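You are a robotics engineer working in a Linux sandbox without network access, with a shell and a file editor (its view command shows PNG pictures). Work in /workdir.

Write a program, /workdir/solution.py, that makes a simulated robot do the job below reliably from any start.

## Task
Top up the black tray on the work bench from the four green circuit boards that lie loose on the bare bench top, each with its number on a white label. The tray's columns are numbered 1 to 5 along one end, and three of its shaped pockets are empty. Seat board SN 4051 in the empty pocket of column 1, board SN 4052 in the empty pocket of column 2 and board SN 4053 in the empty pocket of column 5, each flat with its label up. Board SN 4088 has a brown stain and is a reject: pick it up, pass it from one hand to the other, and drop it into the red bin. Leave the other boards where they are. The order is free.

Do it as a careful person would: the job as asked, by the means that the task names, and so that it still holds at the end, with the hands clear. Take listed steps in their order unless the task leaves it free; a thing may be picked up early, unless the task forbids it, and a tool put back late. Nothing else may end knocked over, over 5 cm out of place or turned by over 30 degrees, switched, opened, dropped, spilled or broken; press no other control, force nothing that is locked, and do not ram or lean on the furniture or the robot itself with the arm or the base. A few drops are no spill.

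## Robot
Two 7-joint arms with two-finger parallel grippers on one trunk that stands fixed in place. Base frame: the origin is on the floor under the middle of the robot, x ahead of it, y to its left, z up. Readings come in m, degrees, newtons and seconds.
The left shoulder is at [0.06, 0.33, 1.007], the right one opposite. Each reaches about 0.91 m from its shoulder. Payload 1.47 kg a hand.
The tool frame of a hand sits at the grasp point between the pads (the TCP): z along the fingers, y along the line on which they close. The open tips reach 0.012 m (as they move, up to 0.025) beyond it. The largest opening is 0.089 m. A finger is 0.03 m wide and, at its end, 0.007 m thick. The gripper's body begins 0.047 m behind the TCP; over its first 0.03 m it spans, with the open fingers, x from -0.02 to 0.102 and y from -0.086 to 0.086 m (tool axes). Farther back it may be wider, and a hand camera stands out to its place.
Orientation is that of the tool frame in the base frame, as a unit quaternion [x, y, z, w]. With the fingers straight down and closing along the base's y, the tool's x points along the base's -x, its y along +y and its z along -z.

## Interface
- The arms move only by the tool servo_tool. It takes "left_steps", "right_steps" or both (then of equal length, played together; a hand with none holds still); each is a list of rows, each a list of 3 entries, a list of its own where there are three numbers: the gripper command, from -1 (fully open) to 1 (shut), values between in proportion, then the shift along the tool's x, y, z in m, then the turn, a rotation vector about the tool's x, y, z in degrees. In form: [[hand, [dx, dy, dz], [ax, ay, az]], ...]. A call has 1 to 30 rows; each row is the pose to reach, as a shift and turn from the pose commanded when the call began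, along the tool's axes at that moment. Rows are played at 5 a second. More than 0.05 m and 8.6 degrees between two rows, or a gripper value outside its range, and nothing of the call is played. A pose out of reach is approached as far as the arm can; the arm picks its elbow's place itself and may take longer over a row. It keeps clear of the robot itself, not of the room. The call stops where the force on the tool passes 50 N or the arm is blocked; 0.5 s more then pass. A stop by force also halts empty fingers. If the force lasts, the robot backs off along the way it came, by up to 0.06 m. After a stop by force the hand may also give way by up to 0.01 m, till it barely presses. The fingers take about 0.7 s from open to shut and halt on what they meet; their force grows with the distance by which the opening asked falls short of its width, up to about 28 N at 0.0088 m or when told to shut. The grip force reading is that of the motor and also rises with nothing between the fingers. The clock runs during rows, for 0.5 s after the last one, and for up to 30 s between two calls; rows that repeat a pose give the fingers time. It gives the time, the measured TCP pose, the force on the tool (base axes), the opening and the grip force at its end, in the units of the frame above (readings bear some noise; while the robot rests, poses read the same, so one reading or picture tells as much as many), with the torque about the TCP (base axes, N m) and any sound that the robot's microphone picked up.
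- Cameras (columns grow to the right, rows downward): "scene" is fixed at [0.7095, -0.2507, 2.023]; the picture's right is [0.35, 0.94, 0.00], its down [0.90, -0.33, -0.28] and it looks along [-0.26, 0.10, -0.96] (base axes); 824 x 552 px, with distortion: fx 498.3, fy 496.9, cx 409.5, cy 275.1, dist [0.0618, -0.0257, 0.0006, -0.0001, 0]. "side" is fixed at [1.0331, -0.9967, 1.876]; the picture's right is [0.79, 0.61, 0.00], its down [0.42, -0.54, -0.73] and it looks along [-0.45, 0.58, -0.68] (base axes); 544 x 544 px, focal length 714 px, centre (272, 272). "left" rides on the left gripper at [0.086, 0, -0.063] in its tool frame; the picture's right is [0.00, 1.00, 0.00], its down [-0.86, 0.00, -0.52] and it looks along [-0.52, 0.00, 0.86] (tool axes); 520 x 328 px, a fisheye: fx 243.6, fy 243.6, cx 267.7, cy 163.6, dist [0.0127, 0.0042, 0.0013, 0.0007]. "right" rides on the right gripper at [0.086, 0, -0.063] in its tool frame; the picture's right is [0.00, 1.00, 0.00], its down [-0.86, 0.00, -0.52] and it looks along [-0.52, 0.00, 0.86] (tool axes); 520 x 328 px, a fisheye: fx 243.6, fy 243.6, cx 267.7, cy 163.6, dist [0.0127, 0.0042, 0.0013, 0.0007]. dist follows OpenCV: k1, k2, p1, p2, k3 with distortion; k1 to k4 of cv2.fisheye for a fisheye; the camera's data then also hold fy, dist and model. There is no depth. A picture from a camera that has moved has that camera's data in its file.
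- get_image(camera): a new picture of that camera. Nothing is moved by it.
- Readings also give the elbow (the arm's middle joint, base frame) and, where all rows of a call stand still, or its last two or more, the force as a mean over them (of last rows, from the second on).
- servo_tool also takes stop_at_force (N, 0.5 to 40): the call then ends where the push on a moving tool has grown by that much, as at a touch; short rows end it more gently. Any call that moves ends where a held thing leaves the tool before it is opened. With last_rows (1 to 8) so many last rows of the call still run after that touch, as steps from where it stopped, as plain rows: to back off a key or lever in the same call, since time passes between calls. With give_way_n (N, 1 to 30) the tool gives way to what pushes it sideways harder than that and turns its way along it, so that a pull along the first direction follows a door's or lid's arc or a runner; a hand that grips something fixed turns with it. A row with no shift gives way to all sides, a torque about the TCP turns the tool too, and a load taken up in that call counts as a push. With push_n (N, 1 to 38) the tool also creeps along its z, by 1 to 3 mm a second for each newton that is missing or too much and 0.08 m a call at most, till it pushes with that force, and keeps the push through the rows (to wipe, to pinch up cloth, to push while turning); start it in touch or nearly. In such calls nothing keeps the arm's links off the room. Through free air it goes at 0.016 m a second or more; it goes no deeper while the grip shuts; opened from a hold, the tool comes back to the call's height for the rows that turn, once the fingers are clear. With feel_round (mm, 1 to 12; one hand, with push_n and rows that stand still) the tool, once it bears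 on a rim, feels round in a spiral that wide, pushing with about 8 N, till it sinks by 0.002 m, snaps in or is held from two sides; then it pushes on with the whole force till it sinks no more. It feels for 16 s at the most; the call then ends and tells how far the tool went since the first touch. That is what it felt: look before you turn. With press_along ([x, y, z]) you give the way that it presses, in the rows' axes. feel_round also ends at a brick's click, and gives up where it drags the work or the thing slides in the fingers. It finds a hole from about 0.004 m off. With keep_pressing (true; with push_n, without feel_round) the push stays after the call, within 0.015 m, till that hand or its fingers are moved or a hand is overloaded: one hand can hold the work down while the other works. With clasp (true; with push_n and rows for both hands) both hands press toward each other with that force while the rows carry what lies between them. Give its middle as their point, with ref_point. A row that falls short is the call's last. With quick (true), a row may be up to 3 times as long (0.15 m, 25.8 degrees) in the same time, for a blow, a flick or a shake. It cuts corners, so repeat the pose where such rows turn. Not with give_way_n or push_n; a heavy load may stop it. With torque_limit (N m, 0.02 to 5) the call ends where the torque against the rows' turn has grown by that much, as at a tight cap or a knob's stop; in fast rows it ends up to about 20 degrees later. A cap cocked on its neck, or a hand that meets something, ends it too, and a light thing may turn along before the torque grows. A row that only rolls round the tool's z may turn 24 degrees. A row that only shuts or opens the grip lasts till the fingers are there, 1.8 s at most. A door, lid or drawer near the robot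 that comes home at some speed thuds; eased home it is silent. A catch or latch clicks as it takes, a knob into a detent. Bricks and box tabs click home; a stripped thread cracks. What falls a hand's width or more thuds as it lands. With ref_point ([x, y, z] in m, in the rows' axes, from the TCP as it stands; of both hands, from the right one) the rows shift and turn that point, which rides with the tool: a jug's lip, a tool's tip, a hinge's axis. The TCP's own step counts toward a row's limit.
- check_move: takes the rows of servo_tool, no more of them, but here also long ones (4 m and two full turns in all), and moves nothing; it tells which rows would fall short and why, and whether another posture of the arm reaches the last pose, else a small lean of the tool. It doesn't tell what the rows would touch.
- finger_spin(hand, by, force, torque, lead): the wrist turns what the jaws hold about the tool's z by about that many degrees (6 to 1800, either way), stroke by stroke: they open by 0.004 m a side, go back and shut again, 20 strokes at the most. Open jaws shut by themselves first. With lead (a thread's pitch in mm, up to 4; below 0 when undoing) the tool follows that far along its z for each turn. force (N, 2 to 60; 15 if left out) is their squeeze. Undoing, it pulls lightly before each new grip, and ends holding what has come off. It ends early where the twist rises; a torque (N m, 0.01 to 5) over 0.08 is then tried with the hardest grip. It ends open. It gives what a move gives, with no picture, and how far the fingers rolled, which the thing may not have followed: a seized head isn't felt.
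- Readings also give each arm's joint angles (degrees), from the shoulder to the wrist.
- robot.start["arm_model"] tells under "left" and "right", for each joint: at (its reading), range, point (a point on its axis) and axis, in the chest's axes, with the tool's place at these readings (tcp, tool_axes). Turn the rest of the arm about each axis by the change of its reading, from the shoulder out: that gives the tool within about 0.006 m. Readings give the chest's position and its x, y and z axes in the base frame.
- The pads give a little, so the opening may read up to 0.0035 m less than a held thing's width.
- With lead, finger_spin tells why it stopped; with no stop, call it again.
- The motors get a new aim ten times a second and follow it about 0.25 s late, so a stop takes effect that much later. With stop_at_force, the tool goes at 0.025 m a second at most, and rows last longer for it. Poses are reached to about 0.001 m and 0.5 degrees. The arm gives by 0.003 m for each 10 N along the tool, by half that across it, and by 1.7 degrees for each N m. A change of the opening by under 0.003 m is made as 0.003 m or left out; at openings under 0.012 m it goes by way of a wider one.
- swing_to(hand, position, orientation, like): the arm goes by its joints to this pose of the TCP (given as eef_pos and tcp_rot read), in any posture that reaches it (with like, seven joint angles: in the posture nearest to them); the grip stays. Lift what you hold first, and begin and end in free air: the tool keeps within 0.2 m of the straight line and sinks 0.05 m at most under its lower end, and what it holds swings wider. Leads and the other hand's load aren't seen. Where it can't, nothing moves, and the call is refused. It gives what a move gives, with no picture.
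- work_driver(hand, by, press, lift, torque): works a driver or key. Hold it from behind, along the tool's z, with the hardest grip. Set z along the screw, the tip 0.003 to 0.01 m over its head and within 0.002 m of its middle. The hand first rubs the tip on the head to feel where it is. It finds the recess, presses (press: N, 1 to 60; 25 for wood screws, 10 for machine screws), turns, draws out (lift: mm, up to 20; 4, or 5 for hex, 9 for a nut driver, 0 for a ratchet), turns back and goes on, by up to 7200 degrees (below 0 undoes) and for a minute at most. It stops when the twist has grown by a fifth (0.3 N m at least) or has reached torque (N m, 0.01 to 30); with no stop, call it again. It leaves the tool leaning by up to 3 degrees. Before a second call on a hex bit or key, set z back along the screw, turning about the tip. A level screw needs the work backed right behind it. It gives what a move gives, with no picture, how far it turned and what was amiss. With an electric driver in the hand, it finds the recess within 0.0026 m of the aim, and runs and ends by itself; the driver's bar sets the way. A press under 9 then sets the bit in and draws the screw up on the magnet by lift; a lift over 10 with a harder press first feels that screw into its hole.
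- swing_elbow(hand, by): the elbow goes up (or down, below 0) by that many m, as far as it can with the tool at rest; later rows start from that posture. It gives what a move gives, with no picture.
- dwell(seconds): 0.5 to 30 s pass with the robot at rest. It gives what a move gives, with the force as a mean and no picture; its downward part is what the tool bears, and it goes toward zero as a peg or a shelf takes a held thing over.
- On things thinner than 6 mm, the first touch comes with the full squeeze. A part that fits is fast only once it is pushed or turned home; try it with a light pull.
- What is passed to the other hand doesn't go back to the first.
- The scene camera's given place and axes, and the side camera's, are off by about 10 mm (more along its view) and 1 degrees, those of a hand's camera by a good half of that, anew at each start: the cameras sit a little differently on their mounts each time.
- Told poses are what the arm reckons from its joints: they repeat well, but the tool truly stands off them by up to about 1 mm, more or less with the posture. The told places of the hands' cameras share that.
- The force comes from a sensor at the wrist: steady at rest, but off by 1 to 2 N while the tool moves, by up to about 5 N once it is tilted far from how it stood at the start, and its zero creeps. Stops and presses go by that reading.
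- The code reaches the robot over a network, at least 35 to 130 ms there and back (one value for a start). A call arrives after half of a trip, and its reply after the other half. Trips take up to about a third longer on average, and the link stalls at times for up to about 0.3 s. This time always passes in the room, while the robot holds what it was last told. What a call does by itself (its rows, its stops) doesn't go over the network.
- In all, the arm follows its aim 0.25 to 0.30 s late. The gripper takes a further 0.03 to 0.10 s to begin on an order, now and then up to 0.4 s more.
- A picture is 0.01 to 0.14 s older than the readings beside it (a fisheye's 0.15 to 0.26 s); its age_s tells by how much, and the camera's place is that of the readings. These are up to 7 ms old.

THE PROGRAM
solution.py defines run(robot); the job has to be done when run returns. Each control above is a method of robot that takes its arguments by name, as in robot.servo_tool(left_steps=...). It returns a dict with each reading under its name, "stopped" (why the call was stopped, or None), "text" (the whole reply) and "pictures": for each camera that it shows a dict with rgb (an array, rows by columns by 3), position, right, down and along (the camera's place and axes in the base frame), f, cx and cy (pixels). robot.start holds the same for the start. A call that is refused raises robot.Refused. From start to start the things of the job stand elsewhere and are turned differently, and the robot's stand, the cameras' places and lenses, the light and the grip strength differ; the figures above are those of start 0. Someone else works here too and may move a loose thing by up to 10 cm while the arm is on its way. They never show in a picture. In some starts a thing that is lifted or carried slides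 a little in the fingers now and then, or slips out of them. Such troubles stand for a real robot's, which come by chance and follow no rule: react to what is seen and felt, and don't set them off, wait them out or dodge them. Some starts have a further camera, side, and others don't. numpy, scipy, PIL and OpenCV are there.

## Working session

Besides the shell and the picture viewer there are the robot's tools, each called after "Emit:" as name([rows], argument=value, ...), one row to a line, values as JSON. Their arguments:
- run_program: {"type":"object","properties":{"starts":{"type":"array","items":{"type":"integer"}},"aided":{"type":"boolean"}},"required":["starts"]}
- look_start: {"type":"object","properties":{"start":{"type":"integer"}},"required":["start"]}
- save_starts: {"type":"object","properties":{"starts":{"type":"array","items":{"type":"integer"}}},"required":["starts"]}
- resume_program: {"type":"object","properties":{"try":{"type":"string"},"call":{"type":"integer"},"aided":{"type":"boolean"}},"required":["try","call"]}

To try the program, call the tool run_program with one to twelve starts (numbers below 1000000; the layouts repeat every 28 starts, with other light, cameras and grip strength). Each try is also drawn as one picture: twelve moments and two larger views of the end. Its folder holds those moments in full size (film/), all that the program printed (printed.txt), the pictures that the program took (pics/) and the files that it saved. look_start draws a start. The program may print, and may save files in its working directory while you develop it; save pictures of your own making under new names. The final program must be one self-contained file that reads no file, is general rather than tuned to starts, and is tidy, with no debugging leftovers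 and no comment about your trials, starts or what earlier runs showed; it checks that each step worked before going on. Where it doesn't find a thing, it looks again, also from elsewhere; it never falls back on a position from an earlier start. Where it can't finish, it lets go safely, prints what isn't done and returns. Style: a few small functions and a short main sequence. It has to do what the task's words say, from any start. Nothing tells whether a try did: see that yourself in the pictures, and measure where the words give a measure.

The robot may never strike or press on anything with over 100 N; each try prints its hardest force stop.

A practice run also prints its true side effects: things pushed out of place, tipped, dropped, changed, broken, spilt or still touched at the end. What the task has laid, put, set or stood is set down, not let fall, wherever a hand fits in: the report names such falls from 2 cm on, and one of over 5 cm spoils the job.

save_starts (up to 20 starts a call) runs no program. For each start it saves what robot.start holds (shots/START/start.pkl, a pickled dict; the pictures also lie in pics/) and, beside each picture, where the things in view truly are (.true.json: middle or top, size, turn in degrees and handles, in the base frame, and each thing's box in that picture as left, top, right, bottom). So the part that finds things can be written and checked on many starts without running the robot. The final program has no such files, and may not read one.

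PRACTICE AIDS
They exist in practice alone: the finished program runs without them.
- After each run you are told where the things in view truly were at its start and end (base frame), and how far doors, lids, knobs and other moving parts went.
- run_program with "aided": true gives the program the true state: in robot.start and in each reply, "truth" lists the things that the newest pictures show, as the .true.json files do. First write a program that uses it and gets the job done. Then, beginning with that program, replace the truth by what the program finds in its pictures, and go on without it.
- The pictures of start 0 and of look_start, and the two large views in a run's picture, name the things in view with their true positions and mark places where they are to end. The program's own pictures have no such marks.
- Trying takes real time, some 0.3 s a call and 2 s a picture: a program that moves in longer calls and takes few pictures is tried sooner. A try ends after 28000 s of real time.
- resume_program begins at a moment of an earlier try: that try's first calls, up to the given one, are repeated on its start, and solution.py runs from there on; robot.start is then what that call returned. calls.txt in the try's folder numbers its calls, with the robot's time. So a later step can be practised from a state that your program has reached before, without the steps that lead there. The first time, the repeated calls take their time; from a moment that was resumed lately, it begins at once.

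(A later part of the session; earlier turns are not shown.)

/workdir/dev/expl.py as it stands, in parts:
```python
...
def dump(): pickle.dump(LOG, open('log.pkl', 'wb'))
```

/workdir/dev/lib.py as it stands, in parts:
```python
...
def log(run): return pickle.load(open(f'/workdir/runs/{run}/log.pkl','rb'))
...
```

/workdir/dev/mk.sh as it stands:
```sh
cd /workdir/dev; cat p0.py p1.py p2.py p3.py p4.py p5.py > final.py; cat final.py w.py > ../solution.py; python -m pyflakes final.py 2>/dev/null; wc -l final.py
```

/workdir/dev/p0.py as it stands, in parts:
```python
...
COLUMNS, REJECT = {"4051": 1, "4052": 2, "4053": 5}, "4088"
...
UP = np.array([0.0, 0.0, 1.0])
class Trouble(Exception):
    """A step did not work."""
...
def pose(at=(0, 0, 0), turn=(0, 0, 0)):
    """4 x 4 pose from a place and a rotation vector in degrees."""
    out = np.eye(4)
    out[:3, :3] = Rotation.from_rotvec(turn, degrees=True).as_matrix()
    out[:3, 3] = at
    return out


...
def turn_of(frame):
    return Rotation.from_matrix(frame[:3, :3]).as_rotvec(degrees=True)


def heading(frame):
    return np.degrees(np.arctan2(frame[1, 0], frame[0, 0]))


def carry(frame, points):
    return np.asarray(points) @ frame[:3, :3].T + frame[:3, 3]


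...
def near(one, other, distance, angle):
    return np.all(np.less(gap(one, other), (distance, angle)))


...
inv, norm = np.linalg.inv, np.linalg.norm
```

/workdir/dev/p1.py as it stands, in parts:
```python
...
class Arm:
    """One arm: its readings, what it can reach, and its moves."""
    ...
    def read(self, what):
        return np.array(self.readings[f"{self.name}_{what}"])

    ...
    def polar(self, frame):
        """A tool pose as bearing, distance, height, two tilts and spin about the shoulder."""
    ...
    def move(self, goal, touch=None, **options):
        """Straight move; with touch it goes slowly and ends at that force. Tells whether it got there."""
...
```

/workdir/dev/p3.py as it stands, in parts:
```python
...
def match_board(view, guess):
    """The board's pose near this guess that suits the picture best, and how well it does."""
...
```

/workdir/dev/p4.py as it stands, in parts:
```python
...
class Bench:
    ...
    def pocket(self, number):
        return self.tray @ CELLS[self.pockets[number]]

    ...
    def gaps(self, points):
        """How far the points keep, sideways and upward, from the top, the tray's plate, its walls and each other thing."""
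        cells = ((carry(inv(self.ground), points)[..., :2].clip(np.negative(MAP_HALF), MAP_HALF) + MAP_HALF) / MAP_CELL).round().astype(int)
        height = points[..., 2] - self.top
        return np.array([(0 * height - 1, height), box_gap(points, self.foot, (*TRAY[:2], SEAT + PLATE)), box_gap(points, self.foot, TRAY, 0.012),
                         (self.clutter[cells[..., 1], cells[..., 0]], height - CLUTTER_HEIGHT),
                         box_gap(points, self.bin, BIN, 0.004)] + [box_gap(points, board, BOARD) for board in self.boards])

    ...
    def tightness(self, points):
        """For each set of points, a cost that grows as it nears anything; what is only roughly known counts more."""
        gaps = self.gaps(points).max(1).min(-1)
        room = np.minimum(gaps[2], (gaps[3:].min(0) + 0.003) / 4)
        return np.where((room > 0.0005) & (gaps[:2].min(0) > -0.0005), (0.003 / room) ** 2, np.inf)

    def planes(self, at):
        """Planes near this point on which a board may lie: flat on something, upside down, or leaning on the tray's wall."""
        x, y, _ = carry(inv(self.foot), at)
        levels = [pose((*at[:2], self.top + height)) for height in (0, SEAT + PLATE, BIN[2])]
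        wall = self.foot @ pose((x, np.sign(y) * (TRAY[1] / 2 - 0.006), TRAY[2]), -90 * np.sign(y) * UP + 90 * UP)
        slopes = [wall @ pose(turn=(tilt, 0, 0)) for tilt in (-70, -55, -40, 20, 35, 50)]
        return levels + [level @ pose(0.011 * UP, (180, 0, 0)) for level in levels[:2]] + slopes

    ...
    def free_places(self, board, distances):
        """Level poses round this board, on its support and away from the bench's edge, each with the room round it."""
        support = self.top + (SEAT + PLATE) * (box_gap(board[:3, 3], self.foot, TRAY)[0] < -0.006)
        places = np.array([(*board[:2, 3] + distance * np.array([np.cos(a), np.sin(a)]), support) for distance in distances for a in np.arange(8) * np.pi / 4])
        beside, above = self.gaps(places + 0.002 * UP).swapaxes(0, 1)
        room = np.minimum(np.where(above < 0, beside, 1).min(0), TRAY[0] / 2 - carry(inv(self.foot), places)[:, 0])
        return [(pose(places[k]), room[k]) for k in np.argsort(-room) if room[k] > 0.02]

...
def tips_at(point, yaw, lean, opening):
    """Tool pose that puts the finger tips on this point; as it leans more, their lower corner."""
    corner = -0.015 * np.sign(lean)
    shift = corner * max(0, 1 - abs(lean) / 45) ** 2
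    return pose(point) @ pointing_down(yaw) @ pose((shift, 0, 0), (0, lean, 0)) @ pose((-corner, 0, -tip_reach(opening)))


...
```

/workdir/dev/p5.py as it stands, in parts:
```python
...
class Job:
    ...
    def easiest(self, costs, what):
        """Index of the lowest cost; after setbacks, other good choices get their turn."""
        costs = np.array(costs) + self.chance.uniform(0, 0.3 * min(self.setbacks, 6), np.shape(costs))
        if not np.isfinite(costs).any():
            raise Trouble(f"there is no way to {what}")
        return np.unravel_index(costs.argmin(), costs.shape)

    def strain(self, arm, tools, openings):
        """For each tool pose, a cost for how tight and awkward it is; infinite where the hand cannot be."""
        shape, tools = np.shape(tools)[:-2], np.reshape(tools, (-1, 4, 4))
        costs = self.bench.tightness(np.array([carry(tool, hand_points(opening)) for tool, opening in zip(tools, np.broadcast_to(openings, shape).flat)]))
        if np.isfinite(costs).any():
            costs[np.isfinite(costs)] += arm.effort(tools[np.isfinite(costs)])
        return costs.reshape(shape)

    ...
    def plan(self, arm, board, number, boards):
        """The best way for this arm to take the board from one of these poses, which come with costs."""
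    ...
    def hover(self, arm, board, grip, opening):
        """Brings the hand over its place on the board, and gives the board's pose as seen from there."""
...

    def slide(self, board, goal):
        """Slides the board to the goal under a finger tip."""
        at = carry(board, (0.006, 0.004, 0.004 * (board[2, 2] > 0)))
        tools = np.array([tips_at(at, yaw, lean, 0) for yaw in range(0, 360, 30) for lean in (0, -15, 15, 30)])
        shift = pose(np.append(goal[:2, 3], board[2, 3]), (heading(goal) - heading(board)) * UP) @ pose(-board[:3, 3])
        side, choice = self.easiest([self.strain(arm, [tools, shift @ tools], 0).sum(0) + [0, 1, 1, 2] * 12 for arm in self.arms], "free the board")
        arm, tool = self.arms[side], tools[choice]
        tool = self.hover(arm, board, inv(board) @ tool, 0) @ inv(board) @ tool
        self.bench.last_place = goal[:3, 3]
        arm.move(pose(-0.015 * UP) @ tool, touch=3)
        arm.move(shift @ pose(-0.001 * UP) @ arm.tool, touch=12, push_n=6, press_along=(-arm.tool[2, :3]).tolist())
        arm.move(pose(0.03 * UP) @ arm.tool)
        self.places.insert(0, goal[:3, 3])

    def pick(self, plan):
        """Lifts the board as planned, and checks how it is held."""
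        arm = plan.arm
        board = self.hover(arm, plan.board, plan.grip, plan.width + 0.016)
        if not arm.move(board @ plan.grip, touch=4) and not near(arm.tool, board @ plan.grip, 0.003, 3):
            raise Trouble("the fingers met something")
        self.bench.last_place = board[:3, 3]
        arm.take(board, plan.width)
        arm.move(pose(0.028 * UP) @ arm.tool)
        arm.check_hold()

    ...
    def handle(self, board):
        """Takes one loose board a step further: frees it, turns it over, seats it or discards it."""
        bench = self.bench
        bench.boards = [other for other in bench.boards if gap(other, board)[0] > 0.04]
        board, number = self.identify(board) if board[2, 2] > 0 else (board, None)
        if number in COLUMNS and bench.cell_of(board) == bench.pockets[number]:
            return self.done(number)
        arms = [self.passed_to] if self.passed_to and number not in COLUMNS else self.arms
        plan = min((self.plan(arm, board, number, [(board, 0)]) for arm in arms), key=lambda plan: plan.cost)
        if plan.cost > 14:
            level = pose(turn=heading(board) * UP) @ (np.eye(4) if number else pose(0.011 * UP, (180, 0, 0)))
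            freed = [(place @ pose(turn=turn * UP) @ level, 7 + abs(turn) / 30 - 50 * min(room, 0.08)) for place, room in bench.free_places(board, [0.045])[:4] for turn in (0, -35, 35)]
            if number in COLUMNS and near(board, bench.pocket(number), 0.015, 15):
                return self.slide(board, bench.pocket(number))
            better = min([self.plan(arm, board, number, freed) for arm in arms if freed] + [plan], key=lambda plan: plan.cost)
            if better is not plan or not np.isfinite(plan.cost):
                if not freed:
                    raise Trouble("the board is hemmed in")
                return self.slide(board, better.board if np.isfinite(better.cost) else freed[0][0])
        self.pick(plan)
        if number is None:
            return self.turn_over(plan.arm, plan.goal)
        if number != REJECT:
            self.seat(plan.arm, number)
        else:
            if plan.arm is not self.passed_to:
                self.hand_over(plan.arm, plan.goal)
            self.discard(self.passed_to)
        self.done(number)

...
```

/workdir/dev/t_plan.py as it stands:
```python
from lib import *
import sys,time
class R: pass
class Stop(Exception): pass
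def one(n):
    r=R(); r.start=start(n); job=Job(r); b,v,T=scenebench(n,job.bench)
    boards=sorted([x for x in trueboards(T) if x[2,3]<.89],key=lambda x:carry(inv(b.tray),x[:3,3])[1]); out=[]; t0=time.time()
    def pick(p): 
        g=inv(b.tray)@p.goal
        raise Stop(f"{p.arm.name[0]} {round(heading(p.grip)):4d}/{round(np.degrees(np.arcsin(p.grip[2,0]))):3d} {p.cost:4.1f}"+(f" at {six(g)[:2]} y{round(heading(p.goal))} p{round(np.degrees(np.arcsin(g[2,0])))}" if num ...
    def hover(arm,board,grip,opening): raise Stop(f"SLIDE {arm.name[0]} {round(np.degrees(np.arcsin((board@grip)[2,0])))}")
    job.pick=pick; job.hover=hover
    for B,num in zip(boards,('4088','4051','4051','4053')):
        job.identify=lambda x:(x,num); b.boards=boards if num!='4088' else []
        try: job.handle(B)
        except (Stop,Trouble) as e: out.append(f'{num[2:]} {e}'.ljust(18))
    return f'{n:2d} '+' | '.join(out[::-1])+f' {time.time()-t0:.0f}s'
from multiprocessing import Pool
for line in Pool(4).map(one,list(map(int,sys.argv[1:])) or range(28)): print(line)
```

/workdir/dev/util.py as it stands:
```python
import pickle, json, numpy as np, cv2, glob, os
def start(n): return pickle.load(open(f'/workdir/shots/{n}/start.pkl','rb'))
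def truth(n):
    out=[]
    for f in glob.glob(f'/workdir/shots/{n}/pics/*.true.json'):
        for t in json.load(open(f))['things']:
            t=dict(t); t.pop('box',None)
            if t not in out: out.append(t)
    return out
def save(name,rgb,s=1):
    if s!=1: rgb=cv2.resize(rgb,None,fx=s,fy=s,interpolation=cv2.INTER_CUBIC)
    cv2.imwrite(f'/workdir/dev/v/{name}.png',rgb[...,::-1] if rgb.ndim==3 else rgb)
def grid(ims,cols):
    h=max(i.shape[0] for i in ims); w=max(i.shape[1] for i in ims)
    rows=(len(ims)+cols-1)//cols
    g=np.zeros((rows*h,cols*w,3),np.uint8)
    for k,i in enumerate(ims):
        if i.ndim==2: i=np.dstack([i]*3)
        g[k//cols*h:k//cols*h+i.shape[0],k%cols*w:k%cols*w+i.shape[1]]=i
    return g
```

```bash
cd /workdir/dev; python - <<'E'
s=open('p4.py').read()
old=s[s.index('        room = np.minimum(gaps[2], (gaps[3:]'):s.index('    def planes')]
new='''        room = np.minimum(gaps[2], (gaps[4:].min(0) + 0.003) / 4)
        unsure = np.interp(gaps[3], (-0.02, -0.001, 0.003, 0.015), (24, 15, 4, 0), left=np.inf)
        return np.where((room > 0.0005) & (gaps[:2].min(0) > -0.0005), (0.003 / room) ** 2 + unsure, np.inf)

'''
open('p4.py','w').write(s.replace(old,new))
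s=open('p5.py').read()
old=s[s.index('    def slide('):s.index('    def pick(')]
new='''    def slide(self, board, goal, worth=np.inf):
        """Slides the board to the goal under a finger tip, if that costs less than it is worth; tells whether it did."""
        at = carry(board, (0.006, 0.004, 0.004 * (board[2, 2] > 0)))
        tools = np.array([tips_at(at, yaw, lean, 0) for yaw in range(0, 360, 30) for lean in (0, -15, 15, 30)])
        shift = pose(np.append(goal[:2, 3], board[2, 3]), (heading(goal) - heading(board)) * UP) @ pose(-board[:3, 3])
        costs = [self.strain(arm, [tools, shift @ tools], 0).max(0) + [0, 1, 1, 2] * 12 for arm in self.arms]
        if np.min(costs) >= worth:
            return False
        side, choice = self.easiest(costs, "slide the board")
        arm, grip = self.arms[side], inv(board) @ tools[choice]
        tool = self.hover(arm, board, grip, 0) @ grip
        self.bench.last_place = goal[:3, 3]
        arm.move(pose(-0.015 * UP) @ tool, touch=3)
        arm.move(shift @ pose(-0.001 * UP) @ arm.tool, touch=12, push_n=6, press_along=(-arm.tool[2, :3]).tolist())
        arm.move(pose(0.03 * UP) @ arm.tool)
        self.places.insert(0, goal[:3, 3])
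        return True

    def make_room(self, board, number, arms, cost):
        """Slides a board that costs this much to take to a better place, if there is one; tells whether it did."""
        if number in COLUMNS and near(board, self.bench.pocket(number), 0.015, 15):
            return self.slide(board, self.bench.pocket(number))
        level = pose(turn=heading(board) * UP) @ (np.eye(4) if number else pose(0.011 * UP, (180, 0, 0)))
        freed = [(place @ pose(turn=turn * UP) @ level, 7 + abs(turn) / 30 - 50 * min(room, 0.08))
                 for place, room in self.bench.free_places(board, [0.045])[:4] for turn in (0, -35, 35)]
        if not freed:
            return False
        better = min((self.plan(arm, board, number, freed) for arm in arms), key=lambda plan: plan.cost)
        return better.cost <= cost and self.slide(board, better.board if better.cost < np.inf else freed[0][0], cost)

'''
s=s.replace(old,new)
old=s[s.index('        if plan.cost > 14:'):s.index('        self.pick(plan)\n')]
new='''        if plan.cost > 14 and self.make_room(board, number, arms, plan.cost):
            return
        if plan.cost == np.inf:
            raise Trouble("the board cannot be taken where it lies")
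'''
s=s.replace(old,new)
open('p5.py','w').write(s)
E
cat > w.py <<'E'


# ---- development only
import pickle, sys, time as _time
LOG, EV, JOB = [], [], []
def _six(T): return np.r_[T[:3, 3] * 1000, turn_of(T)].round(1)
def _who():
    f, names = sys._getframe(2), []
    while f and len(names) < 12: names.append(f.f_code.co_name); f = f.f_back
    return [n for n in names if not n.startswith('_') and n not in ('look', 'call', 'move', '<genexpr>', 'inner', 'run')]
def ev(*a):
    EV.append(f"{JOB[0].arms[0].readings['time_s']:6.1f} " + ' '.join(map(str, a))); open('events.txt', 'w').write('\n'.join(EV) + '\n')
class _Robot:
    n = 0
    def __init__(s, r): s.r = r
    def __getattr__(s, k): return getattr(s.r, k)
    def get_image(s, camera):
        s.last = s.r.get_image(camera=camera)
        if camera == 'scene':
            LOG.append(('scene', 'scene', s.last['pictures']['scene'], {}, s.last.get('truth'))); ev('look', len(LOG) - 1, 'scene')
        return s.last
def _wrap(owner, name, after=None, before=None):
    old = getattr(owner, name) if owner else globals()[name]
    def inner(*a, **k):
        if before: before(*a, **k)
        out = old(*a, **k)
        if after: after(out, *a, **k)
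        return out
    if owner: setattr(owner, name, inner)
    else: globals()[name] = inner
def _look(v, self):
    who = _who()
    LOG.append((who[0], self.name, v.lens, {'mount': self.mount, 'held': self.held, 'tray': JOB[0].bench.tray, 'who': who, **{k: x for k, x in self.readings.items() if k not in ('pictures', 'truth', 'text', 'arm_model')}}, self.robot.last.get('truth')))
    ev('look', len(LOG) - 1, self.name, who[:3], 'gauged', round(self.gauged, 2))
_call = Arm.call
def _c(self, method, **kw):
    try: s = _call(self, method, **kw)
    finally:
        r = self.readings
        if r['stopped'] or 'heard' in r['text'] or 'sound' in r['text']: ev('STOP', self.name, _who()[:3], str(r['stopped'])[:70], self.read('contact_force'), self.read('eef_pos'), [l for l in r['text'].split('\n') if 'sound' in l or 'heard' in l])
    if _who()[0] == 'set_opening' and self.grip == 1: ev('opening', self.name, self.read('opening'), self.read('contact_force'))
    return s
Arm.call = _c
def _lean(g): return f"{round(heading(g))}/{round(np.degrees(np.arcsin(g[2, 0])))}"
_wrap(Job, '__init__', lambda o, s, r: JOB.append(s))
_wrap(Arm, 'look', _look)
_wrap(Arm, 'swing', before=lambda s, g: (ev('SWING', s.name, _who()[:4], s.polar(s.tool).round(2), s.polar(g).round(2), s.read('joint angles')), print('SWING')))
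_wrap(Job, 'pick', before=lambda s, p: ev('PICK', p.arm.name, _six(p.board), _lean(p.grip), round(p.cost, 1), 'goal', _six(inv(s.bench.tray) @ p.goal)))
_wrap(Job, 'slide', before=lambda s, b, g, *a: ev('SLIDE', _six(b), _six(g)), after=lambda o, *a: ev('slid', o))
_wrap(Job, 'align', lambda o, *a: ev('align', _six(o)))
_wrap(Job, 'identify', lambda o, *a: ev('IDENT', o[1], _six(o[0])))
_wrap(Job, 'done', lambda o, s, n: (ev('DONE', n), print('done', n, round(s.arms[0].readings['time_s']))))
_wrap(Job, 'survey', lambda o, s: ev('survey tray', _six(s.bench.tray), 'bin', _six(s.bench.bin), 'boards', [list(_six(b)[[0, 1, 5]].astype(int).tolist()) for b in s.bench.boards]))
_wrap(Job, 'hand_over', lambda o, *a: ev('PASSED'))
_wrap(Bench, 'loose_board', lambda o, s, v, at: ev('loose', (at * 1000).round(), None if o is None else _six(o)))
_wrap(None, 'read_label', lambda m, *a: ev('read', (m - m.min()).round(2)))
_wrap(Trouble, '__init__', lambda o, s, m: ev('TROUBLE', m, _who()[:4]))
_hold = Arm.check_hold
def _h(self):
    old = self.held; v = _hold(self); ev('hold change', _six(inv(old) @ self.held), 'share', round(match_board(v, self.tool @ self.held)[1], 2)); return v
Arm.check_hold = _h
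_run = run
def run(robot):
    np.set_printoptions(suppress=True, linewidth=200)
    try: _run(_Robot(robot))
    finally: pickle.dump(LOG, open('log.pkl', 'wb'))
E
sh mk.sh; python t_plan.py 16 1
```

```text
1089 final.py
16 53 r   90/ 10 18.1 | 51 l   90/ 10  1.4 | 51 l    0/-10  0.7 | 88 l    0/-10  1.1 at [150.   0.] y-50 p45 8s
 1 53 r  180/ 20  2.8 | 51 SLIDE l -15     | 51 SLIDE l 30      | 88 l    0/  0  1.6 at [150. -80.] y-130 p45 9s
```

Emit:
run_program(starts=[14,1])

```text
start 14: the program ran to its end; ended at 2030 s after 970 calls; force stops 0; side effects: station tray is still touched; picture: runs/013_start14/film.png
truly, at the start (base frame, m): circuit board middle [0.438, 0.568, 0.887], turned 61.0 degrees; rework bin middle [0.549, -0.455, 0.91], turned 170.0 degrees; circuit board middle [0.588, 0.33, 0.887], turned 7.0 degrees; station tray pocket B1 top [0.61, 0.095, 0.914], turned -90.0 degrees; circuit board middle [0.481, 0.248, 0.887], turned 167.0 degrees; station tray pocket B2 top [0.61, 0.021, 0.913], turned -90.0 degrees; circuit board middle [0.759, -0.469, 0.887], turned 50.0 degrees; station tray pocket A5 top [0.498, -0.199, 0.911], turned -90.0 degrees; circuit board middle [0.498, -0.123, 0.919], turned -90.0 degrees; circuit board middle [0.498, -0.051, 0.919], turned -91.0 degrees; circuit board middle [0.498, 0.096, 0.92], turned -90.0 degrees; circuit board middle [0.498, 0.023, 0.92], turned -91.0 degrees; circuit board middle [0.61, -0.123, 0.919], turned -90.0 degrees; circuit board middle [0.61, -0.051, 0.919], turned -90.0 degrees; circuit board middle [0.61, -0.198, 0.918], turned -91.0 degrees; station tray middle [0.66, -0.052, 0.919], turned -90.0 degrees
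truly, at the end (base frame, m): circuit board middle [0.527, -0.443, 0.891], turned -92.0 degrees; rework bin middle [0.549, -0.454, 0.91], turned 169.0 degrees; circuit board middle [0.608, 0.095, 0.92], turned -90.0 degrees; station tray pocket B1 top [0.61, 0.095, 0.914], turned -90.0 degrees; circuit board middle [0.611, 0.021, 0.92], turned -90.0 degrees; station tray pocket B2 top [0.61, 0.021, 0.913], turned -90.0 degrees; circuit board middle [0.498, -0.2, 0.918], turned -90.0 degrees; station tray pocket A5 top [0.498, -0.199, 0.911], turned -90.0 degrees; circuit board middle [0.498, -0.123, 0.919], turned -90.0 degrees; circuit board middle [0.498, -0.051, 0.919], turned -91.0 degrees; circuit board middle [0.61, -0.123, 0.919], turned -90.0 degrees; circuit board middle [0.61, -0.051, 0.919], turned -90.0 degrees; circuit board middle [0.61, -0.198, 0.918], turned -91.0 degrees; station tray middle [0.66, -0.052, 0.919], turned -90.0 degrees; circuit board middle [0.498, 0.023, 0.92], turned -91.0 degrees; circuit board middle [0.722, -0.124, 0.919], turned -90.0 degrees
truly, parts that move: green start button slides from 0 (shut) to 4 (open) mm: -0 at the start, -0 to -0 on the way, -0 at the end; white near button slides from 0 (shut) to 4 (open) mm: -0 at the start, -0 to -0 on the way, -0 at the end; drive switch turns from 0 (shut) to 90 (open) degrees: 0 at the start, 0 to 0 on the way, 0 at the end; black far button slides from 0 (shut) to 4 (open) mm: -0 at the start, -0 to -0 on the way, -0 at the end; clamp switch turns from 0 (shut) to 90 (open) degrees: 0 at the start, 0 to 0 on the way, 0 at the end; red stop button slides from 0 (shut) to 7 (open) mm: 0 at the start, 0 to 0 on the way, 0 at the end; tester power switch turns from 0 (shut)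 to 90 (open) degrees: 0 at the start, 0 to 0 on the way, 0 at the end; test probes slides from 0 (shut) to 3 (open) mm: -0 at the start, -0 to -0 on the way, -0 at the end
Trying again: the board is not where it was expected
done 4051 146
done 4052 198
Trying again: the board is not where it was expected
done 4053 304
Trying again: the reject is not in the bin
Trying again: the board is not where it was expected
done 4052 498
Trying again: the board is not where it was expected
done 4051 583
done 4053 612
Trying again: the board is not where it was expected
Trying again: the board is not where it was expected
Trying again: something is in the right hand's way
Trying again: the board cannot be taken where it lies
done 4052 878
done 4053 905
Trying again: the board cannot be taken where it lies
done 4052 999
Trying again: the board cannot be taken where it lies
done 4051 1097
Trying again: the board is not where it was expected
done 4052 1176
Trying again: the label cannot be read
done 4052 1300
Trying again: the board cannot be taken where it lies
done 4051 1387
Trying again: the label cannot be read
Trying again: something is in the right hand's way
done 4052 1533
done 4053 1548
Trying again: the board is not where it was expected
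done 4051 1640
done 4052 1659
done 4053 1687
Trying again: the board cannot be taken where it lies
done 4051 1804
done 4052 1833
done 4053 1861
Trying again: the board cannot be taken where it lies
done 4052 1956
Trying again: the fingers met something
Not done: board SN 4088

start 1: the program ran to its end; ended at 566 s after 302 calls; force stops 0; side effects: none; picture: runs/013_start1/film.png
truly, at the start (base frame, m): circuit board middle [0.404, 0.585, 0.887], turned -14.0 degrees; rework bin middle [0.443, -0.363, 0.91], turned 91.0 degrees; circuit board middle [0.585, 0.224, 0.887], turned -157.0 degrees; station tray pocket B1 top [0.631, 0.087, 0.911], turned -90.0 degrees; circuit board middle [0.615, 0.356, 0.887], turned -34.0 degrees; station tray pocket B2 top [0.631, 0.013, 0.911], turned -90.0 degrees; circuit board middle [0.74, -0.466, 0.887], turned -95.0 degrees; station tray pocket A5 top [0.519, -0.207, 0.911], turned -90.0 degrees; circuit board middle [0.519, -0.133, 0.918], turned -90.0 degrees; circuit board middle [0.519, -0.06, 0.918], turned -91.0 degrees; circuit board middle [0.519, 0.087, 0.918], turned -90.0 degrees; circuit board middle [0.519, 0.014, 0.918], turned -91.0 degrees; circuit board middle [0.631, -0.133, 0.918], turned -90.0 degrees; circuit board middle [0.631, -0.061, 0.918], turned -90.0 degrees; circuit board middle [0.631, -0.207, 0.918], turned -89.0 degrees; tester power switch middle [0.697, 0.26, 0.966], turned to 0.0 degrees (shut 0.0, open 90.0)
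truly, at the end (base frame, m): circuit board middle [0.445, -0.366, 0.891], turned -1.0 degrees; rework bin middle [0.443, -0.364, 0.91], turned 91.0 degrees; circuit board middle [0.632, 0.089, 0.918], turned -90.0 degrees; station tray pocket B1 top [0.631, 0.087, 0.911], turned -90.0 degrees; circuit board middle [0.631, 0.013, 0.918], turned -90.0 degrees; station tray pocket B2 top [0.631, 0.013, 0.911], turned -90.0 degrees; circuit board middle [0.519, -0.208, 0.918], turned -90.0 degrees; station tray pocket A5 top [0.519, -0.207, 0.911], turned -90.0 degrees
truly, parts that move: tester power switch turns from 0 (shut) to 90 (open) degrees: 0 at the start, 0 to 0 on the way, 0 at the end; green start button slides from 0 (shut) to 4 (open) mm: -0 at the start, -0 to -0 on the way, -0 at the end; white near button slides from 0 (shut) to 4 (open) mm: -0 at the start, -0 to -0 on the way, -0 at the end; black far button slides from 0 (shut) to 4 (open) mm: -0 at the start, -0 to -0 on the way, -0 at the end; drive switch turns from 0 (shut) to 90 (open) degrees: 0 at the start, 0 to 0 on the way, 0 at the end; clamp switch turns from 0 (shut) to 90 (open) degrees: 0 at the start, 0 to 0 on the way, 0 at the end; red stop button slides from 0 (shut) to 7 (open) mm: 0 at the start, 0 to 0 on the way, 0 at the end; red air valve turns from 0 (shut) to 90 (open) degrees: 0 at the start, 0 to 0 on the way, 0 at the end
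Trying again: the fingers met something
done 4051 223
done 4053 278
done 4052 386
Trying again: the reject is not in the bin
done 4088 561
```

```bash
cd /workdir/runs; head -150 013_start14/events.txt | cut -c1-220
```

```text
  10.8 look 0 left ['scene', 'survey', 'step'] gauged 0.96
  22.0 look 1 right ['scene', 'survey', 'step'] gauged 0.9
  22.0 look 2 scene
  35.7 look 3 right ['look_at', 'survey', 'step'] gauged 0.9
  35.7 survey tray [ 667.6  -49.4  915.4    0.9    1.2 -180. ] bin [ 550.6 -448.4  884.4    0.     0.   168. ] boards [[481, 247, 78], [586, 331, -78], [760, -466, -36], [439, 568, -30]]
  55.2 look 4 left ['look_at', 'step', '<module>'] gauged 0.96
  55.2 loose [481. 247. 914.] [479.3 248.3 880.    1.1   0.3  77.1]
  65.5 look 5 left ['look_at', 'identify', 'handle'] gauged 1.0
  65.5 TROUBLE the board is not where it was expected ['fit_board', 'identify', 'handle', 'step']
  74.0 look 6 scene
  87.7 look 7 right ['look_at', 'survey', 'step'] gauged 0.9
  87.7 survey tray [ 667.7  -49.3  914.5    1.     1.2 -180. ] bin [ 550.7 -448.3  883.5    0.     0.   168. ] boards [[589, 331, -84], [478, 334, 78], [760, -469, -36], [439, 568, -30], [646, 181, 90]]
 108.0 look 8 left ['look_at', 'step', '<module>'] gauged 1.0
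 108.0 loose [647. 182. 914.] [588.  327.4 886.2   1.6   0.3 -82.7]
 117.4 look 9 left ['look_at', 'identify', 'handle'] gauged 1.0
 117.4 read [0.   0.61 0.53 2.1 ]
 117.4 IDENT 4051 [586.6 331.4 879.8  -0.4  -0.3 -82. ]
 117.4 PICK left [586.6 331.4 879.8  -0.4  -0.3 -82. ] 90/20 2.1 goal [  56. -147.    8.   -0.    0.    0.]
 127.4 look 10 left ['hover', 'pick', 'handle'] gauged 1.0
 130.7 opening left 0.0171 [-0.2  0.   0. ]
 132.0 look 11 left ['check_hold', 'pick', 'handle'] gauged 1.0
 132.0 hold change [-1.6  0.3  0.3 -0.4 -0.2 -0.3] share 0.7
 138.3 look 12 left ['check_hold', 'align', 'seat'] gauged 1.0
 138.3 hold change [-1.1  1.4  0.4 -0.6 -0.1 -0.1] share 0.76
 138.3 align [-0.8 -0.2 45.2  0.2  0.9 -0.7]
 140.7 look 13 left ['check_hold', 'align', 'seat'] gauged 1.0
 140.7 hold change [-0.1 -0.1  0.5  0.3  0.3  0.1] share 0.74
 140.7 align [-0.8 -0.8 24.7  0.8  0.6  0. ]
 142.8 look 14 left ['check_hold', 'seat', 'handle'] gauged 1.0
 142.8 hold change [ 0.6 -0.2 -0.8 -0.2 -0.1  0.2] share 0.75
 145.7 look 15 left ['seat', 'handle', 'step'] gauged 1.0
 145.7 DONE 4051
 153.3 look 16 left ['look_at', 'step', '<module>'] gauged 1.0
 153.3 loose [589. 332. 908.] [476.5 335.  881.1   1.7   0.8  75.9]
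 164.0 look 17 left ['look_at', 'identify', 'handle'] gauged 1.0
 164.0 read [1.38 0.   0.99 2.72]
 164.0 IDENT 4052 [477.5 335.7 879.3   0.4   0.9  76.3]
 164.0 PICK left [477.5 335.7 879.3   0.4   0.9  76.3] 0/-10 0.4 goal [ 56.  -73.5   8.   -0.    0.    0. ]
 175.1 look 18 left ['hover', 'pick', 'handle'] gauged 1.0
 179.1 opening left 0.0353 [-0.1 -0.2 -0.1]
 180.5 look 19 left ['check_hold', 'pick', 'handle'] gauged 1.0
 180.5 hold change [ 0.4 -0.1 -0.   0.4 -0.4  0.1] share 0.64
 191.3 look 20 left ['check_hold', 'align', 'seat'] gauged 1.0
 191.3 hold change [0.6 0.5 0.4 0.3 0.1 0.1] share 0.62
 191.3 align [ 0.8  1.  42.  -0.6 -0.6 -0.2]
 193.4 look 21 left ['check_hold', 'align', 'seat'] gauged 1.0
 193.4 hold change [-0.4  0.4  0.2 -0.3  0.2  0. ] share 0.66
 193.4 align [ 0.1 -1.  25.2 -1.  -0.  -0.2]
 195.4 look 22 left ['check_hold', 'seat', 'handle'] gauged 1.0
 195.4 hold change [ 0.5 -0.  -0.2  0.1 -0.3  0. ] share 0.64
 198.3 look 23 left ['seat', 'handle', 'step'] gauged 1.0
 198.3 DONE 4052
 209.7 look 24 left ['look_at', 'step', '<module>'] gauged 1.0
 209.7 loose [478. 335. 911.] [493.   69.8 898.8   7.3 -50.2 155.6]
 229.1 look 25 right ['look_at', 'identify', 'handle'] gauged 0.9
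 229.1 TROUBLE the board is not where it was expected ['fit_board', 'identify', 'handle', 'step']
 238.7 look 26 scene
 251.8 look 27 right ['look_at', 'survey', 'step'] gauged 0.9
 251.8 survey tray [ 667.8  -52.1  913.1    0.8   -0.1 -180. ] bin [ 550.8 -454.1  882.1    0.     0.   168. ] boards [[764, -475, -42], [439, 562, -30]]
 262.3 look 28 right ['look_at', 'step', '<module>'] gauged 0.9
 262.3 loose [ 764. -475.  912.] [ 761.8 -468.3  881.3    1.1   -2.9  -39.8]
 271.9 look 29 right ['look_at', 'identify', 'handle'] gauged 0.97
 271.9 read [0.68 0.54 0.   2.05]
 271.9 IDENT 4053 [ 759.  -468.8  880.9    2.1   -1.5  -39.8]
 271.9 PICK right [ 759.  -468.8  880.9    2.1   -1.5  -39.8] 90/10 1.6 goal [168. 147.   8.  -0.   0.  -0.]
 283.8 look 30 right ['hover', 'pick', 'handle'] gauged 0.97
 287.1 opening right 0.0168 [0.6 0.6 0.8]
 288.4 look 31 right ['check_hold', 'pick', 'handle'] gauged 0.97
 288.4 hold change [-1.2 -0.5 -1.3 -0.2 -0.8 -0. ] share 0.74
 295.8 look 32 right ['check_hold', 'align', 'seat'] gauged 0.97
 295.8 hold change [ 0.1 -1.   1.5 -1.1  1.6 -0.6] share 0.75
 295.8 align [-0.7 -1.3 39.8 -1.6  2.  -0.3]
 297.9 look 33 right ['check_hold', 'align', 'seat'] gauged 0.97
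 297.9 hold change [-0.  -0.2 -1.   1.1 -1.4  0.5] share 0.75
 297.9 align [-1.3 -0.5 23.9  0.5 -1.4  0.4]
 299.4 look 34 right ['check_hold', 'align', 'seat'] gauged 0.97
 299.4 hold change [ 0.2  0.2 -0.5 -0.2 -0.3  0.1] share 0.73
 299.4 align [-0.1  0.4 25.   0.1 -0.5  0.4]
 301.5 look 35 right ['check_hold', 'seat', 'handle'] gauged 0.97
 301.5 hold change [ 0.2 -1.1  0.   0.2  0.2  0.2] share 0.74
 304.4 look 36 right ['seat', 'handle', 'step'] gauged 0.97
 304.4 DONE 4053
 317.3 look 37 left ['look_at', 'step', '<module>'] gauged 1.0
 317.3 loose [439. 563. 912.] [434.7 567.6 879.4   1.   -1.3 -28.9]
 326.5 look 38 left ['look_at', 'identify', 'handle'] gauged 1.0
 326.5 read [2.57 2.25 1.86 0.  ]
 326.5 IDENT 4088 [436.5 568.5 879.5   0.4   0.4 -28.9]
 326.5 PICK left [436.5 568.5 879.5   0.4   0.4 -28.9] 0/0 1.3 goal [149.8 -79.4  76.5  18.8 -41.8  48.1]
 337.6 look 39 left ['hover', 'pick', 'handle'] gauged 1.0
 341.5 opening left 0.0353 [-0.2  0.4 -0.2]
 342.7 look 40 left ['check_hold', 'pick', 'handle'] gauged 1.0
 342.7 hold change [ 0.2 -0.2  0.8  0.6  0.2 -0.1] share 0.62
 357.2 look 41 left ['check_hold', 'hand_over', 'handle'] gauged 1.0
 357.2 hold change [ 0.3  1.2 -0.3  1.   0.5  0.4] share 0.69
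 363.6 opening right 0.0581 [-0.1  0.   0.4]
 375.8 look 42 right ['check_hold', 'hand_over', 'handle'] gauged 0.97
 375.8 hold change [ 0.2 -0.6  2.   0.9  0.6 -0.3] share 0.64
 375.8 PASSED
 381.3 look 43 right ['discard', 'handle', 'step'] gauged 0.97
 399.5 look 44 right ['look_at', 'discard', 'handle'] gauged 0.97
 399.5 TROUBLE the reject is not in the bin ['discard', 'handle', 'step', '<module>']
 404.4 look 45 scene
 418.2 look 46 right ['look_at', 'survey', 'step'] gauged 0.97
 418.2 survey tray [667.6 -50.8 915.2  -1.   -1.1 180. ] bin [ 571.6 -443.8  884.2    0.     0.    84. ] boards [[529, -449, 174]]
 427.1 look 47 right ['look_at', 'step', '<module>'] gauged 0.97
 427.1 loose [ 551. -454.  914.] [ 603.4 -231.7  951.2  -12.8  -29.4  -59.5]
 436.3 look 48 right ['look_at', 'identify', 'handle'] gauged 0.97
 436.3 TROUBLE the board is not where it was expected ['fit_board', 'identify', 'handle', 'step']
 444.3 look 49 scene
 458.5 look 50 right ['look_at', 'survey', 'step'] gauged 0.97
 458.5 survey tray [ 667.1  -50.4  915.4    0.7    1.  -179.9] bin [ 571.1 -443.4  884.4    0.     0.    84. ] boards [[529, -449, 174]]
 469.6 look 51 right ['look_at', 'step', '<module>'] gauged 0.97
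 469.6 loose [ 529. -450.  914.] None
 487.1 look 52 left ['look_at', 'step', '<module>'] gauged 1.0
 487.1 loose [547.  49. 914.] [ 610.3   23.5  912.    -3.4   -0.9 -179.2]
 497.9 look 53 left ['look_at', 'identify', 'handle'] gauged 1.0
 497.9 read [1.14 0.   0.77 2.33]
 497.9 IDENT 4052 [ 611.2   22.4  911.8   -2.2    0.3 -179.4]
 497.9 DONE 4052
 514.8 look 54 right ['look_at', 'step', '<module>'] gauged 0.97
 514.8 loose [ 547. -151.  914.] [ 507.6 -194.9  920.8   -2.9   -8.1  179. ]
 525.4 look 55 right ['look_at', 'identify', 'handle'] gauged 0.97
 525.4 TROUBLE the board is not where it was expected ['fit_board', 'identify', 'handle', 'step']
 534.1 look 56 scene
 547.0 look 57 right ['look_at', 'survey', 'step'] gauged 0.97
 547.0 survey tray [667.4 -50.6 914.6  -1.   -1.  180. ] bin [ 574.4 -446.6  883.6    0.     0.    76. ] boards [[529, -449, 174]]
 555.9 look 58 right ['look_at', 'step', '<module>'] gauged 0.97
 555.9 loose [ 529. -450.  914.] None
 572.1 look 59 left ['look_at', 'step', '<module>'] gauged 1.0
 572.1 loose [547.  49. 914.] [ 606.5   96.4  914.9   -3.1   -0.9 -179.1]
 583.1 look 60 left ['look_at', 'identify', 'handle'] gauged 1.0
 583.1 read [0.   1.03 1.12 2.56]
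 583.1 IDENT 4051 [ 607.2   96.4  912.3   -1.6   -2.  -179.4]
 583.1 DONE 4051
 599.6 look 61 right ['look_at', 'step', '<module>'] gauged 0.97
 599.6 loose [ 547. -151.  914.] [ 501.4 -196.7  915.8   -1.3   -2.5  179.6]
 611.5 look 62 right ['look_at', 'identify', 'handle'] gauged 0.97
 611.5 read [0.91 0.51 0.   1.95]
 611.5 IDENT 4053 [ 497.7 -199.4  912.6   -0.5   -0.7 -180. ]
 611.5 DONE 4053
 627.2 look 63 left ['look_at', 'step', '<module>'] gauged 1.0
 627.2 loose [507. 249. 914.] None
 642.0 look 64 right ['look_at', 'step', '<module>'] gauged 0.97
 642.0 loose [ 717. -351.  914.] [ 709.4 -228.3  935.4  -45.9   42.9   85.7]
 653.7 look 65 right ['look_at', 'identify', 'handle'] gauged 0.97
 653.7 TROUBLE the board is not where it was expected ['fit_board', 'identify', 'handle', 'step']
 663.8 look 66 scene
 678.9 look 67 right ['look_at', 'survey', 'step'] gauged 0.97
 678.9 survey tray [667.2 -50.9 913.7  -1.   -1.2 179.9] bin [ 571.2 -443.9  882.7    0.     0.    84. ] boards [[528, -449, 173]]
 687.5 look 68 right ['look_at', 'step', '<module>'] gauged 0.97
```

```bash
cd /workdir/runs; cat 013_start1/events.txt | cut -c1-220
```

```text
  10.9 look 0 left ['scene', 'survey', 'step'] gauged 0.34
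  14.4 look 1 left ['scene', 'survey', 'step'] gauged 0.94
  28.8 look 2 right ['scene', 'survey', 'step'] gauged 0.96
  28.8 look 3 scene
  41.3 look 4 right ['look_at', 'survey', 'step'] gauged 0.96
  41.3 survey tray [689.5 -62.3 911.4  -0.1   0.5 179.8] bin [ 449.5 -362.3  880.4    0.     0.    88. ] boards [[588, 223, 113], [739, -467, 173], [409, 583, -102], [618, 354, -126]]
  60.4 look 5 left ['look_at', 'step', '<module>'] gauged 0.94
  60.4 loose [588. 223. 910.] [586.5 222.9 883.   -2.    0.2 113.9]
  70.9 look 6 left ['look_at', 'identify', 'handle'] gauged 1.0
  70.9 read [0.   0.7  0.73 2.49]
  70.9 IDENT 4051 [585.8 224.  880.8  -0.1  -0.1 113.4]
  70.9 PICK left [585.8 224.  880.8  -0.1  -0.1 113.4] 90/10 11.0 goal [  56. -147.    8.    0.   -0.   -0.]
  85.9 look 7 left ['hover', 'pick', 'handle'] gauged 1.0
  88.1 STOP left ['pick', 'handle', 'step'] stopped in row 6 (left hand): the force on the tool changed by as much [-0.3  1.   0. ] [0.6055 0.1939 0.9226] []
  88.1 TROUBLE the fingers met something ['pick', 'handle', 'step', '<module>']
 101.4 look 8 scene
 114.0 look 9 right ['look_at', 'survey', 'step'] gauged 0.96
 114.0 survey tray [688.7 -62.3 910.8  -0.2   0.4 180. ] bin [ 448.7 -362.3  879.8    0.     0.    88. ] boards [[586, 222, 114], [739, -467, 174], [407, 582, -102], [617, 354, -126]]
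 135.0 look 10 left ['look_at', 'step', '<module>'] gauged 1.0
 135.0 loose [587. 223. 910.] [587.5 222.  881.1  -0.7  -0.2 113.6]
 145.2 look 11 left ['look_at', 'identify', 'handle'] gauged 1.0
 145.2 read [0.   0.63 0.67 2.11]
 145.2 IDENT 4051 [585.8 223.  880.2   0.3   0.3 113.7]
 145.2 SLIDE [585.8 223.  880.2   0.3   0.3 113.7] [540.8 223.  879.8   0.    0.  148.7]
 159.0 opening left 0.0 [-0.2  0.3 -0.1]
 163.3 look 12 left ['hover', 'slide', 'make_room'] gauged 1.0
 165.8 STOP left ['slide', 'make_room', 'handle'] stopped in row 7 (left hand): the force on the tool changed by as much [-0.1  0.5  1. ] [0.5798 0.2285 0.9086] []
 170.0 slid True
 181.1 look 13 left ['look_at', 'step', '<module>'] gauged 1.0
 181.1 loose [541. 223. 910.] [542.5 222.6 879.7   0.7  -1.4 145.4]
 191.0 look 14 left ['look_at', 'identify', 'handle'] gauged 1.0
 191.0 read [0.   0.51 0.42 2.23]
 191.0 IDENT 4051 [541.5 224.  880.4   0.3  -0.2 145. ]
 191.0 PICK left [541.5 224.  880.4   0.3  -0.2 145. ] 90/0 1.1 goal [  56. -147.    8.    0.   -0.   -0.]
 204.4 look 15 left ['hover', 'pick', 'handle'] gauged 1.0
 207.8 opening left 0.0173 [0.  0.  0.7]
 209.0 look 16 left ['check_hold', 'pick', 'handle'] gauged 1.0
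 209.0 hold change [-1.5  0.8  0.9  0.1  0.9  0.1] share 0.69
 213.6 look 17 left ['check_hold', 'align', 'seat'] gauged 1.0
 213.6 hold change [ 0.4 -0.3  0.3 -0.6 -1.   0.3] share 0.64
 213.6 align [-1.6  0.4 40.2 -1.  -0.6 -0. ]
 217.1 look 18 left ['check_hold', 'align', 'seat'] gauged 1.0
 217.1 hold change [-0.7  0.1  0.1  0.2  0.6 -0.2] share 0.65
 217.1 align [ 0.9  0.4 25.3 -0.1  0.2 -0.2]
 220.3 look 19 left ['check_hold', 'seat', 'handle'] gauged 1.0
 220.3 hold change [ 1.2 -1.1 -1.5 -0.  -0.7  0.3] share 0.69
 223.1 look 20 left ['seat', 'handle', 'step'] gauged 1.0
 223.1 DONE 4051
 239.3 look 21 right ['look_at', 'step', '<module>'] gauged 0.96
 239.3 loose [ 739. -467.  913.] [ 740.6 -468.8  881.1    1.5    0.6  175.3]
 249.7 look 22 right ['look_at', 'identify', 'handle'] gauged 0.96
 249.7 read [0.72 0.41 0.   2.02]
 249.7 IDENT 4053 [ 740.6 -468.2  879.8    1.     0.8  175.5]
 249.7 PICK right [ 740.6 -468.2  879.8    1.     0.8  175.5] 180/20 2.8 goal [168. 147.   8.   0.   0.  -0.]
 259.9 look 23 right ['hover', 'pick', 'handle'] gauged 0.96
 263.4 opening right 0.0348 [ 0.2  0.1 -0.2]
 264.7 look 24 right ['check_hold', 'pick', 'handle'] gauged 0.96
 264.7 hold change [ 0.4 -0.3 -0.4  1.   0.5  0.2] share 0.76
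 270.7 look 25 right ['check_hold', 'align', 'seat'] gauged 0.96
 270.7 hold change [-0.5 -0.1  0.2 -0.4  0.   0.1] share 0.78
 270.7 align [-1.1 -1.  46.9  0.1 -0.3  0.4]
 273.0 look 26 right ['check_hold', 'align', 'seat'] gauged 0.96
 273.0 hold change [-0.2  0.1  0.7 -0.   0.4 -0. ] share 0.79
 273.0 align [-0.7  0.4 24.9  0.2  0.5  0.3]
 275.1 look 27 right ['check_hold', 'seat', 'handle'] gauged 0.96
 275.1 hold change [ 0.2  0.2  0.2  0.2 -0.5 -0.1] share 0.78
 278.0 look 28 right ['seat', 'handle', 'step'] gauged 0.96
 278.0 DONE 4053
 295.1 look 29 left ['look_at', 'step', '<module>'] gauged 1.0
 295.1 loose [617. 355. 909.] [ 617.2  355.2  881.5   -0.5   -2.7 -123.9]
 305.8 look 30 left ['look_at', 'identify', 'handle'] gauged 1.0
 305.8 read [0.86 0.   0.77 2.38]
 305.8 IDENT 4052 [ 615.9  356.4  881.6   -0.    -3.5 -123.3]
 305.8 SLIDE [ 615.9  356.4  881.6   -0.    -3.5 -123.3] [ 570.9  356.4  879.2   -0.    -0.  -123.4]
 320.4 opening left 0.0 [0.  0.2 0.3]
 324.5 look 31 left ['hover', 'slide', 'make_room'] gauged 1.0
 327.0 STOP left ['slide', 'make_room', 'handle'] stopped in row 8 (left hand): the force on the tool changed by as much [0.  0.3 0.9] [0.6159 0.3477 0.9099] []
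 331.2 slid True
 343.7 look 32 left ['look_at', 'step', '<module>'] gauged 1.0
 343.7 loose [571. 356. 909.] [ 578.7  355.4  881.8   -0.1   -2.3 -125.8]
 356.0 look 33 left ['look_at', 'identify', 'handle'] gauged 1.0
 356.0 read [0.99 0.   0.86 2.41]
 356.0 IDENT 4052 [ 577.8  356.7  881.1   -0.1   -2.3 -125.2]
 356.0 PICK left [ 577.8  356.7  881.1   -0.1   -2.3 -125.2] 0/-10 0.7 goal [ 56.  -73.5   8.   -0.    0.    0. ]
 369.4 look 34 left ['hover', 'pick', 'handle'] gauged 1.0
 373.0 opening left 0.0348 [0.2 0.4 0.6]
 374.3 look 35 left ['check_hold', 'pick', 'handle'] gauged 1.0
 374.3 hold change [-0.6 -0.6 -0.3  0.1  0.1  1.1] share 0.66
 378.9 look 36 left ['check_hold', 'align', 'seat'] gauged 1.0
 378.9 hold change [ 0.   0.4  1.  -1.3 -0.4 -0.3] share 0.65
 378.9 align [-2.6  1.5 41.7 -0.3 -0.3 -0.6]
 381.0 look 37 left ['check_hold', 'align', 'seat'] gauged 1.0
 381.0 hold change [ 0.4  0.  -0.3 -0.4 -0.5 -0.1] share 0.66
 381.0 align [ 0.6  0.1 25.7  0.1 -0.3 -0.1]
 383.2 look 38 left ['check_hold', 'seat', 'handle'] gauged 1.0
 383.2 hold change [ 0.1 -0.  -0.1  1.   0.7  0.3] share 0.72
 386.1 look 39 left ['seat', 'handle', 'step'] gauged 1.0
 386.1 DONE 4052
 398.6 look 40 left ['look_at', 'step', '<module>'] gauged 1.0
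 398.6 loose [407. 583. 909.] [ 406.5  585.5  881.6    0.    -0.9 -103.2]
 407.2 look 41 left ['look_at', 'identify', 'handle'] gauged 1.0
 407.2 read [2.18 1.93 1.72 0.  ]
 407.2 IDENT 4088 [ 404.8  586.4  881.5    0.8   -1.9 -103. ]
 407.2 PICK left [ 404.8  586.4  881.5    0.8   -1.9 -103. ] 0/0 1.6 goal [150.2 -80.3  76.5  20.  -42.1  46.6]
 421.8 look 42 left ['hover', 'pick', 'handle'] gauged 1.0
 425.7 opening left 0.0351 [0.1 0.2 0.6]
 427.0 look 43 left ['check_hold', 'pick', 'handle'] gauged 1.0
 427.0 hold change [-0.1 -0.3 -0.4  0.9  0.3  0.2] share 0.72
 441.7 look 44 left ['check_hold', 'hand_over', 'handle'] gauged 1.0
 441.7 hold change [ 0.8  0.1  0.4 -0.6  0.3  0.2] share 0.66
 447.9 opening right 0.0581 [ 2.2 -1.7  0.3]
 460.3 look 45 right ['check_hold', 'hand_over', 'handle'] gauged 0.96
 460.3 hold change [-1.8  2.5  1.3  1.   0.3 -0.9] share 0.63
 460.3 PASSED
 464.7 look 46 right ['discard', 'handle', 'step'] gauged 0.96
 487.3 look 47 right ['look_at', 'discard', 'handle'] gauged 0.96
 487.3 TROUBLE the reject is not in the bin ['discard', 'handle', 'step', '<module>']
 492.6 look 48 scene
 505.1 look 49 right ['look_at', 'survey', 'step'] gauged 0.96
 505.1 survey tray [ 686.6  -62.5  911.7    0.3   -0.3 -179.9] bin [ 446.6 -362.5  880.7    0.     0.    88. ] boards [[431, -398, -5], [428, -362, -65]]
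 513.6 look 50 right ['look_at', 'step', '<module>'] gauged 0.96
 513.6 loose [ 446. -362.  911.] [ 439.8 -384.8  886.    -0.3    0.   -80. ]
 523.7 look 51 right ['look_at', 'identify', 'handle'] gauged 0.96
 523.7 read [1.49 1.4  1.33 0.  ]
 523.7 IDENT 4088 [ 439.8 -383.2  883.1   -2.2    0.5  -79.7]
 523.7 PICK right [ 439.8 -383.2  883.1   -2.2    0.5  -79.7] 90/0 2.6 goal [240.3 299.7 -11.4  -0.3   0.   87.9]
 534.4 look 52 right ['hover', 'pick', 'handle'] gauged 0.96
 538.1 opening right 0.0167 [0.3 0.  0.3]
 539.4 look 53 right ['check_hold', 'pick', 'handle'] gauged 0.96
 539.4 hold change [-1.9 -0.1 -0.1 -0.4 -0.   0.3] share 0.67
 543.8 look 54 right ['discard', 'handle', 'step'] gauged 0.96
 560.6 look 55 right ['look_at', 'discard', 'handle'] gauged 0.96
 560.6 DONE 4088
```

```bash
cd /workdir/dev; cat > t_bin.py <<'E'
from lib import *
ims=[]
for run,idx in (('013_start14',(43,44,45)),('013_start1',(46,47,55))):
    L=log(run)
    for i in idx:
        t,c,p,rd,_=L[i]; im=p['rgb']
        if c=='scene': im=cv2.resize(im[120:120+164,160:160+260],None,fx=2,fy=2)
        ims.append(im.copy())
save('g',grid(ims,3))
E
python t_bin.py
```

```text
(no output)
```

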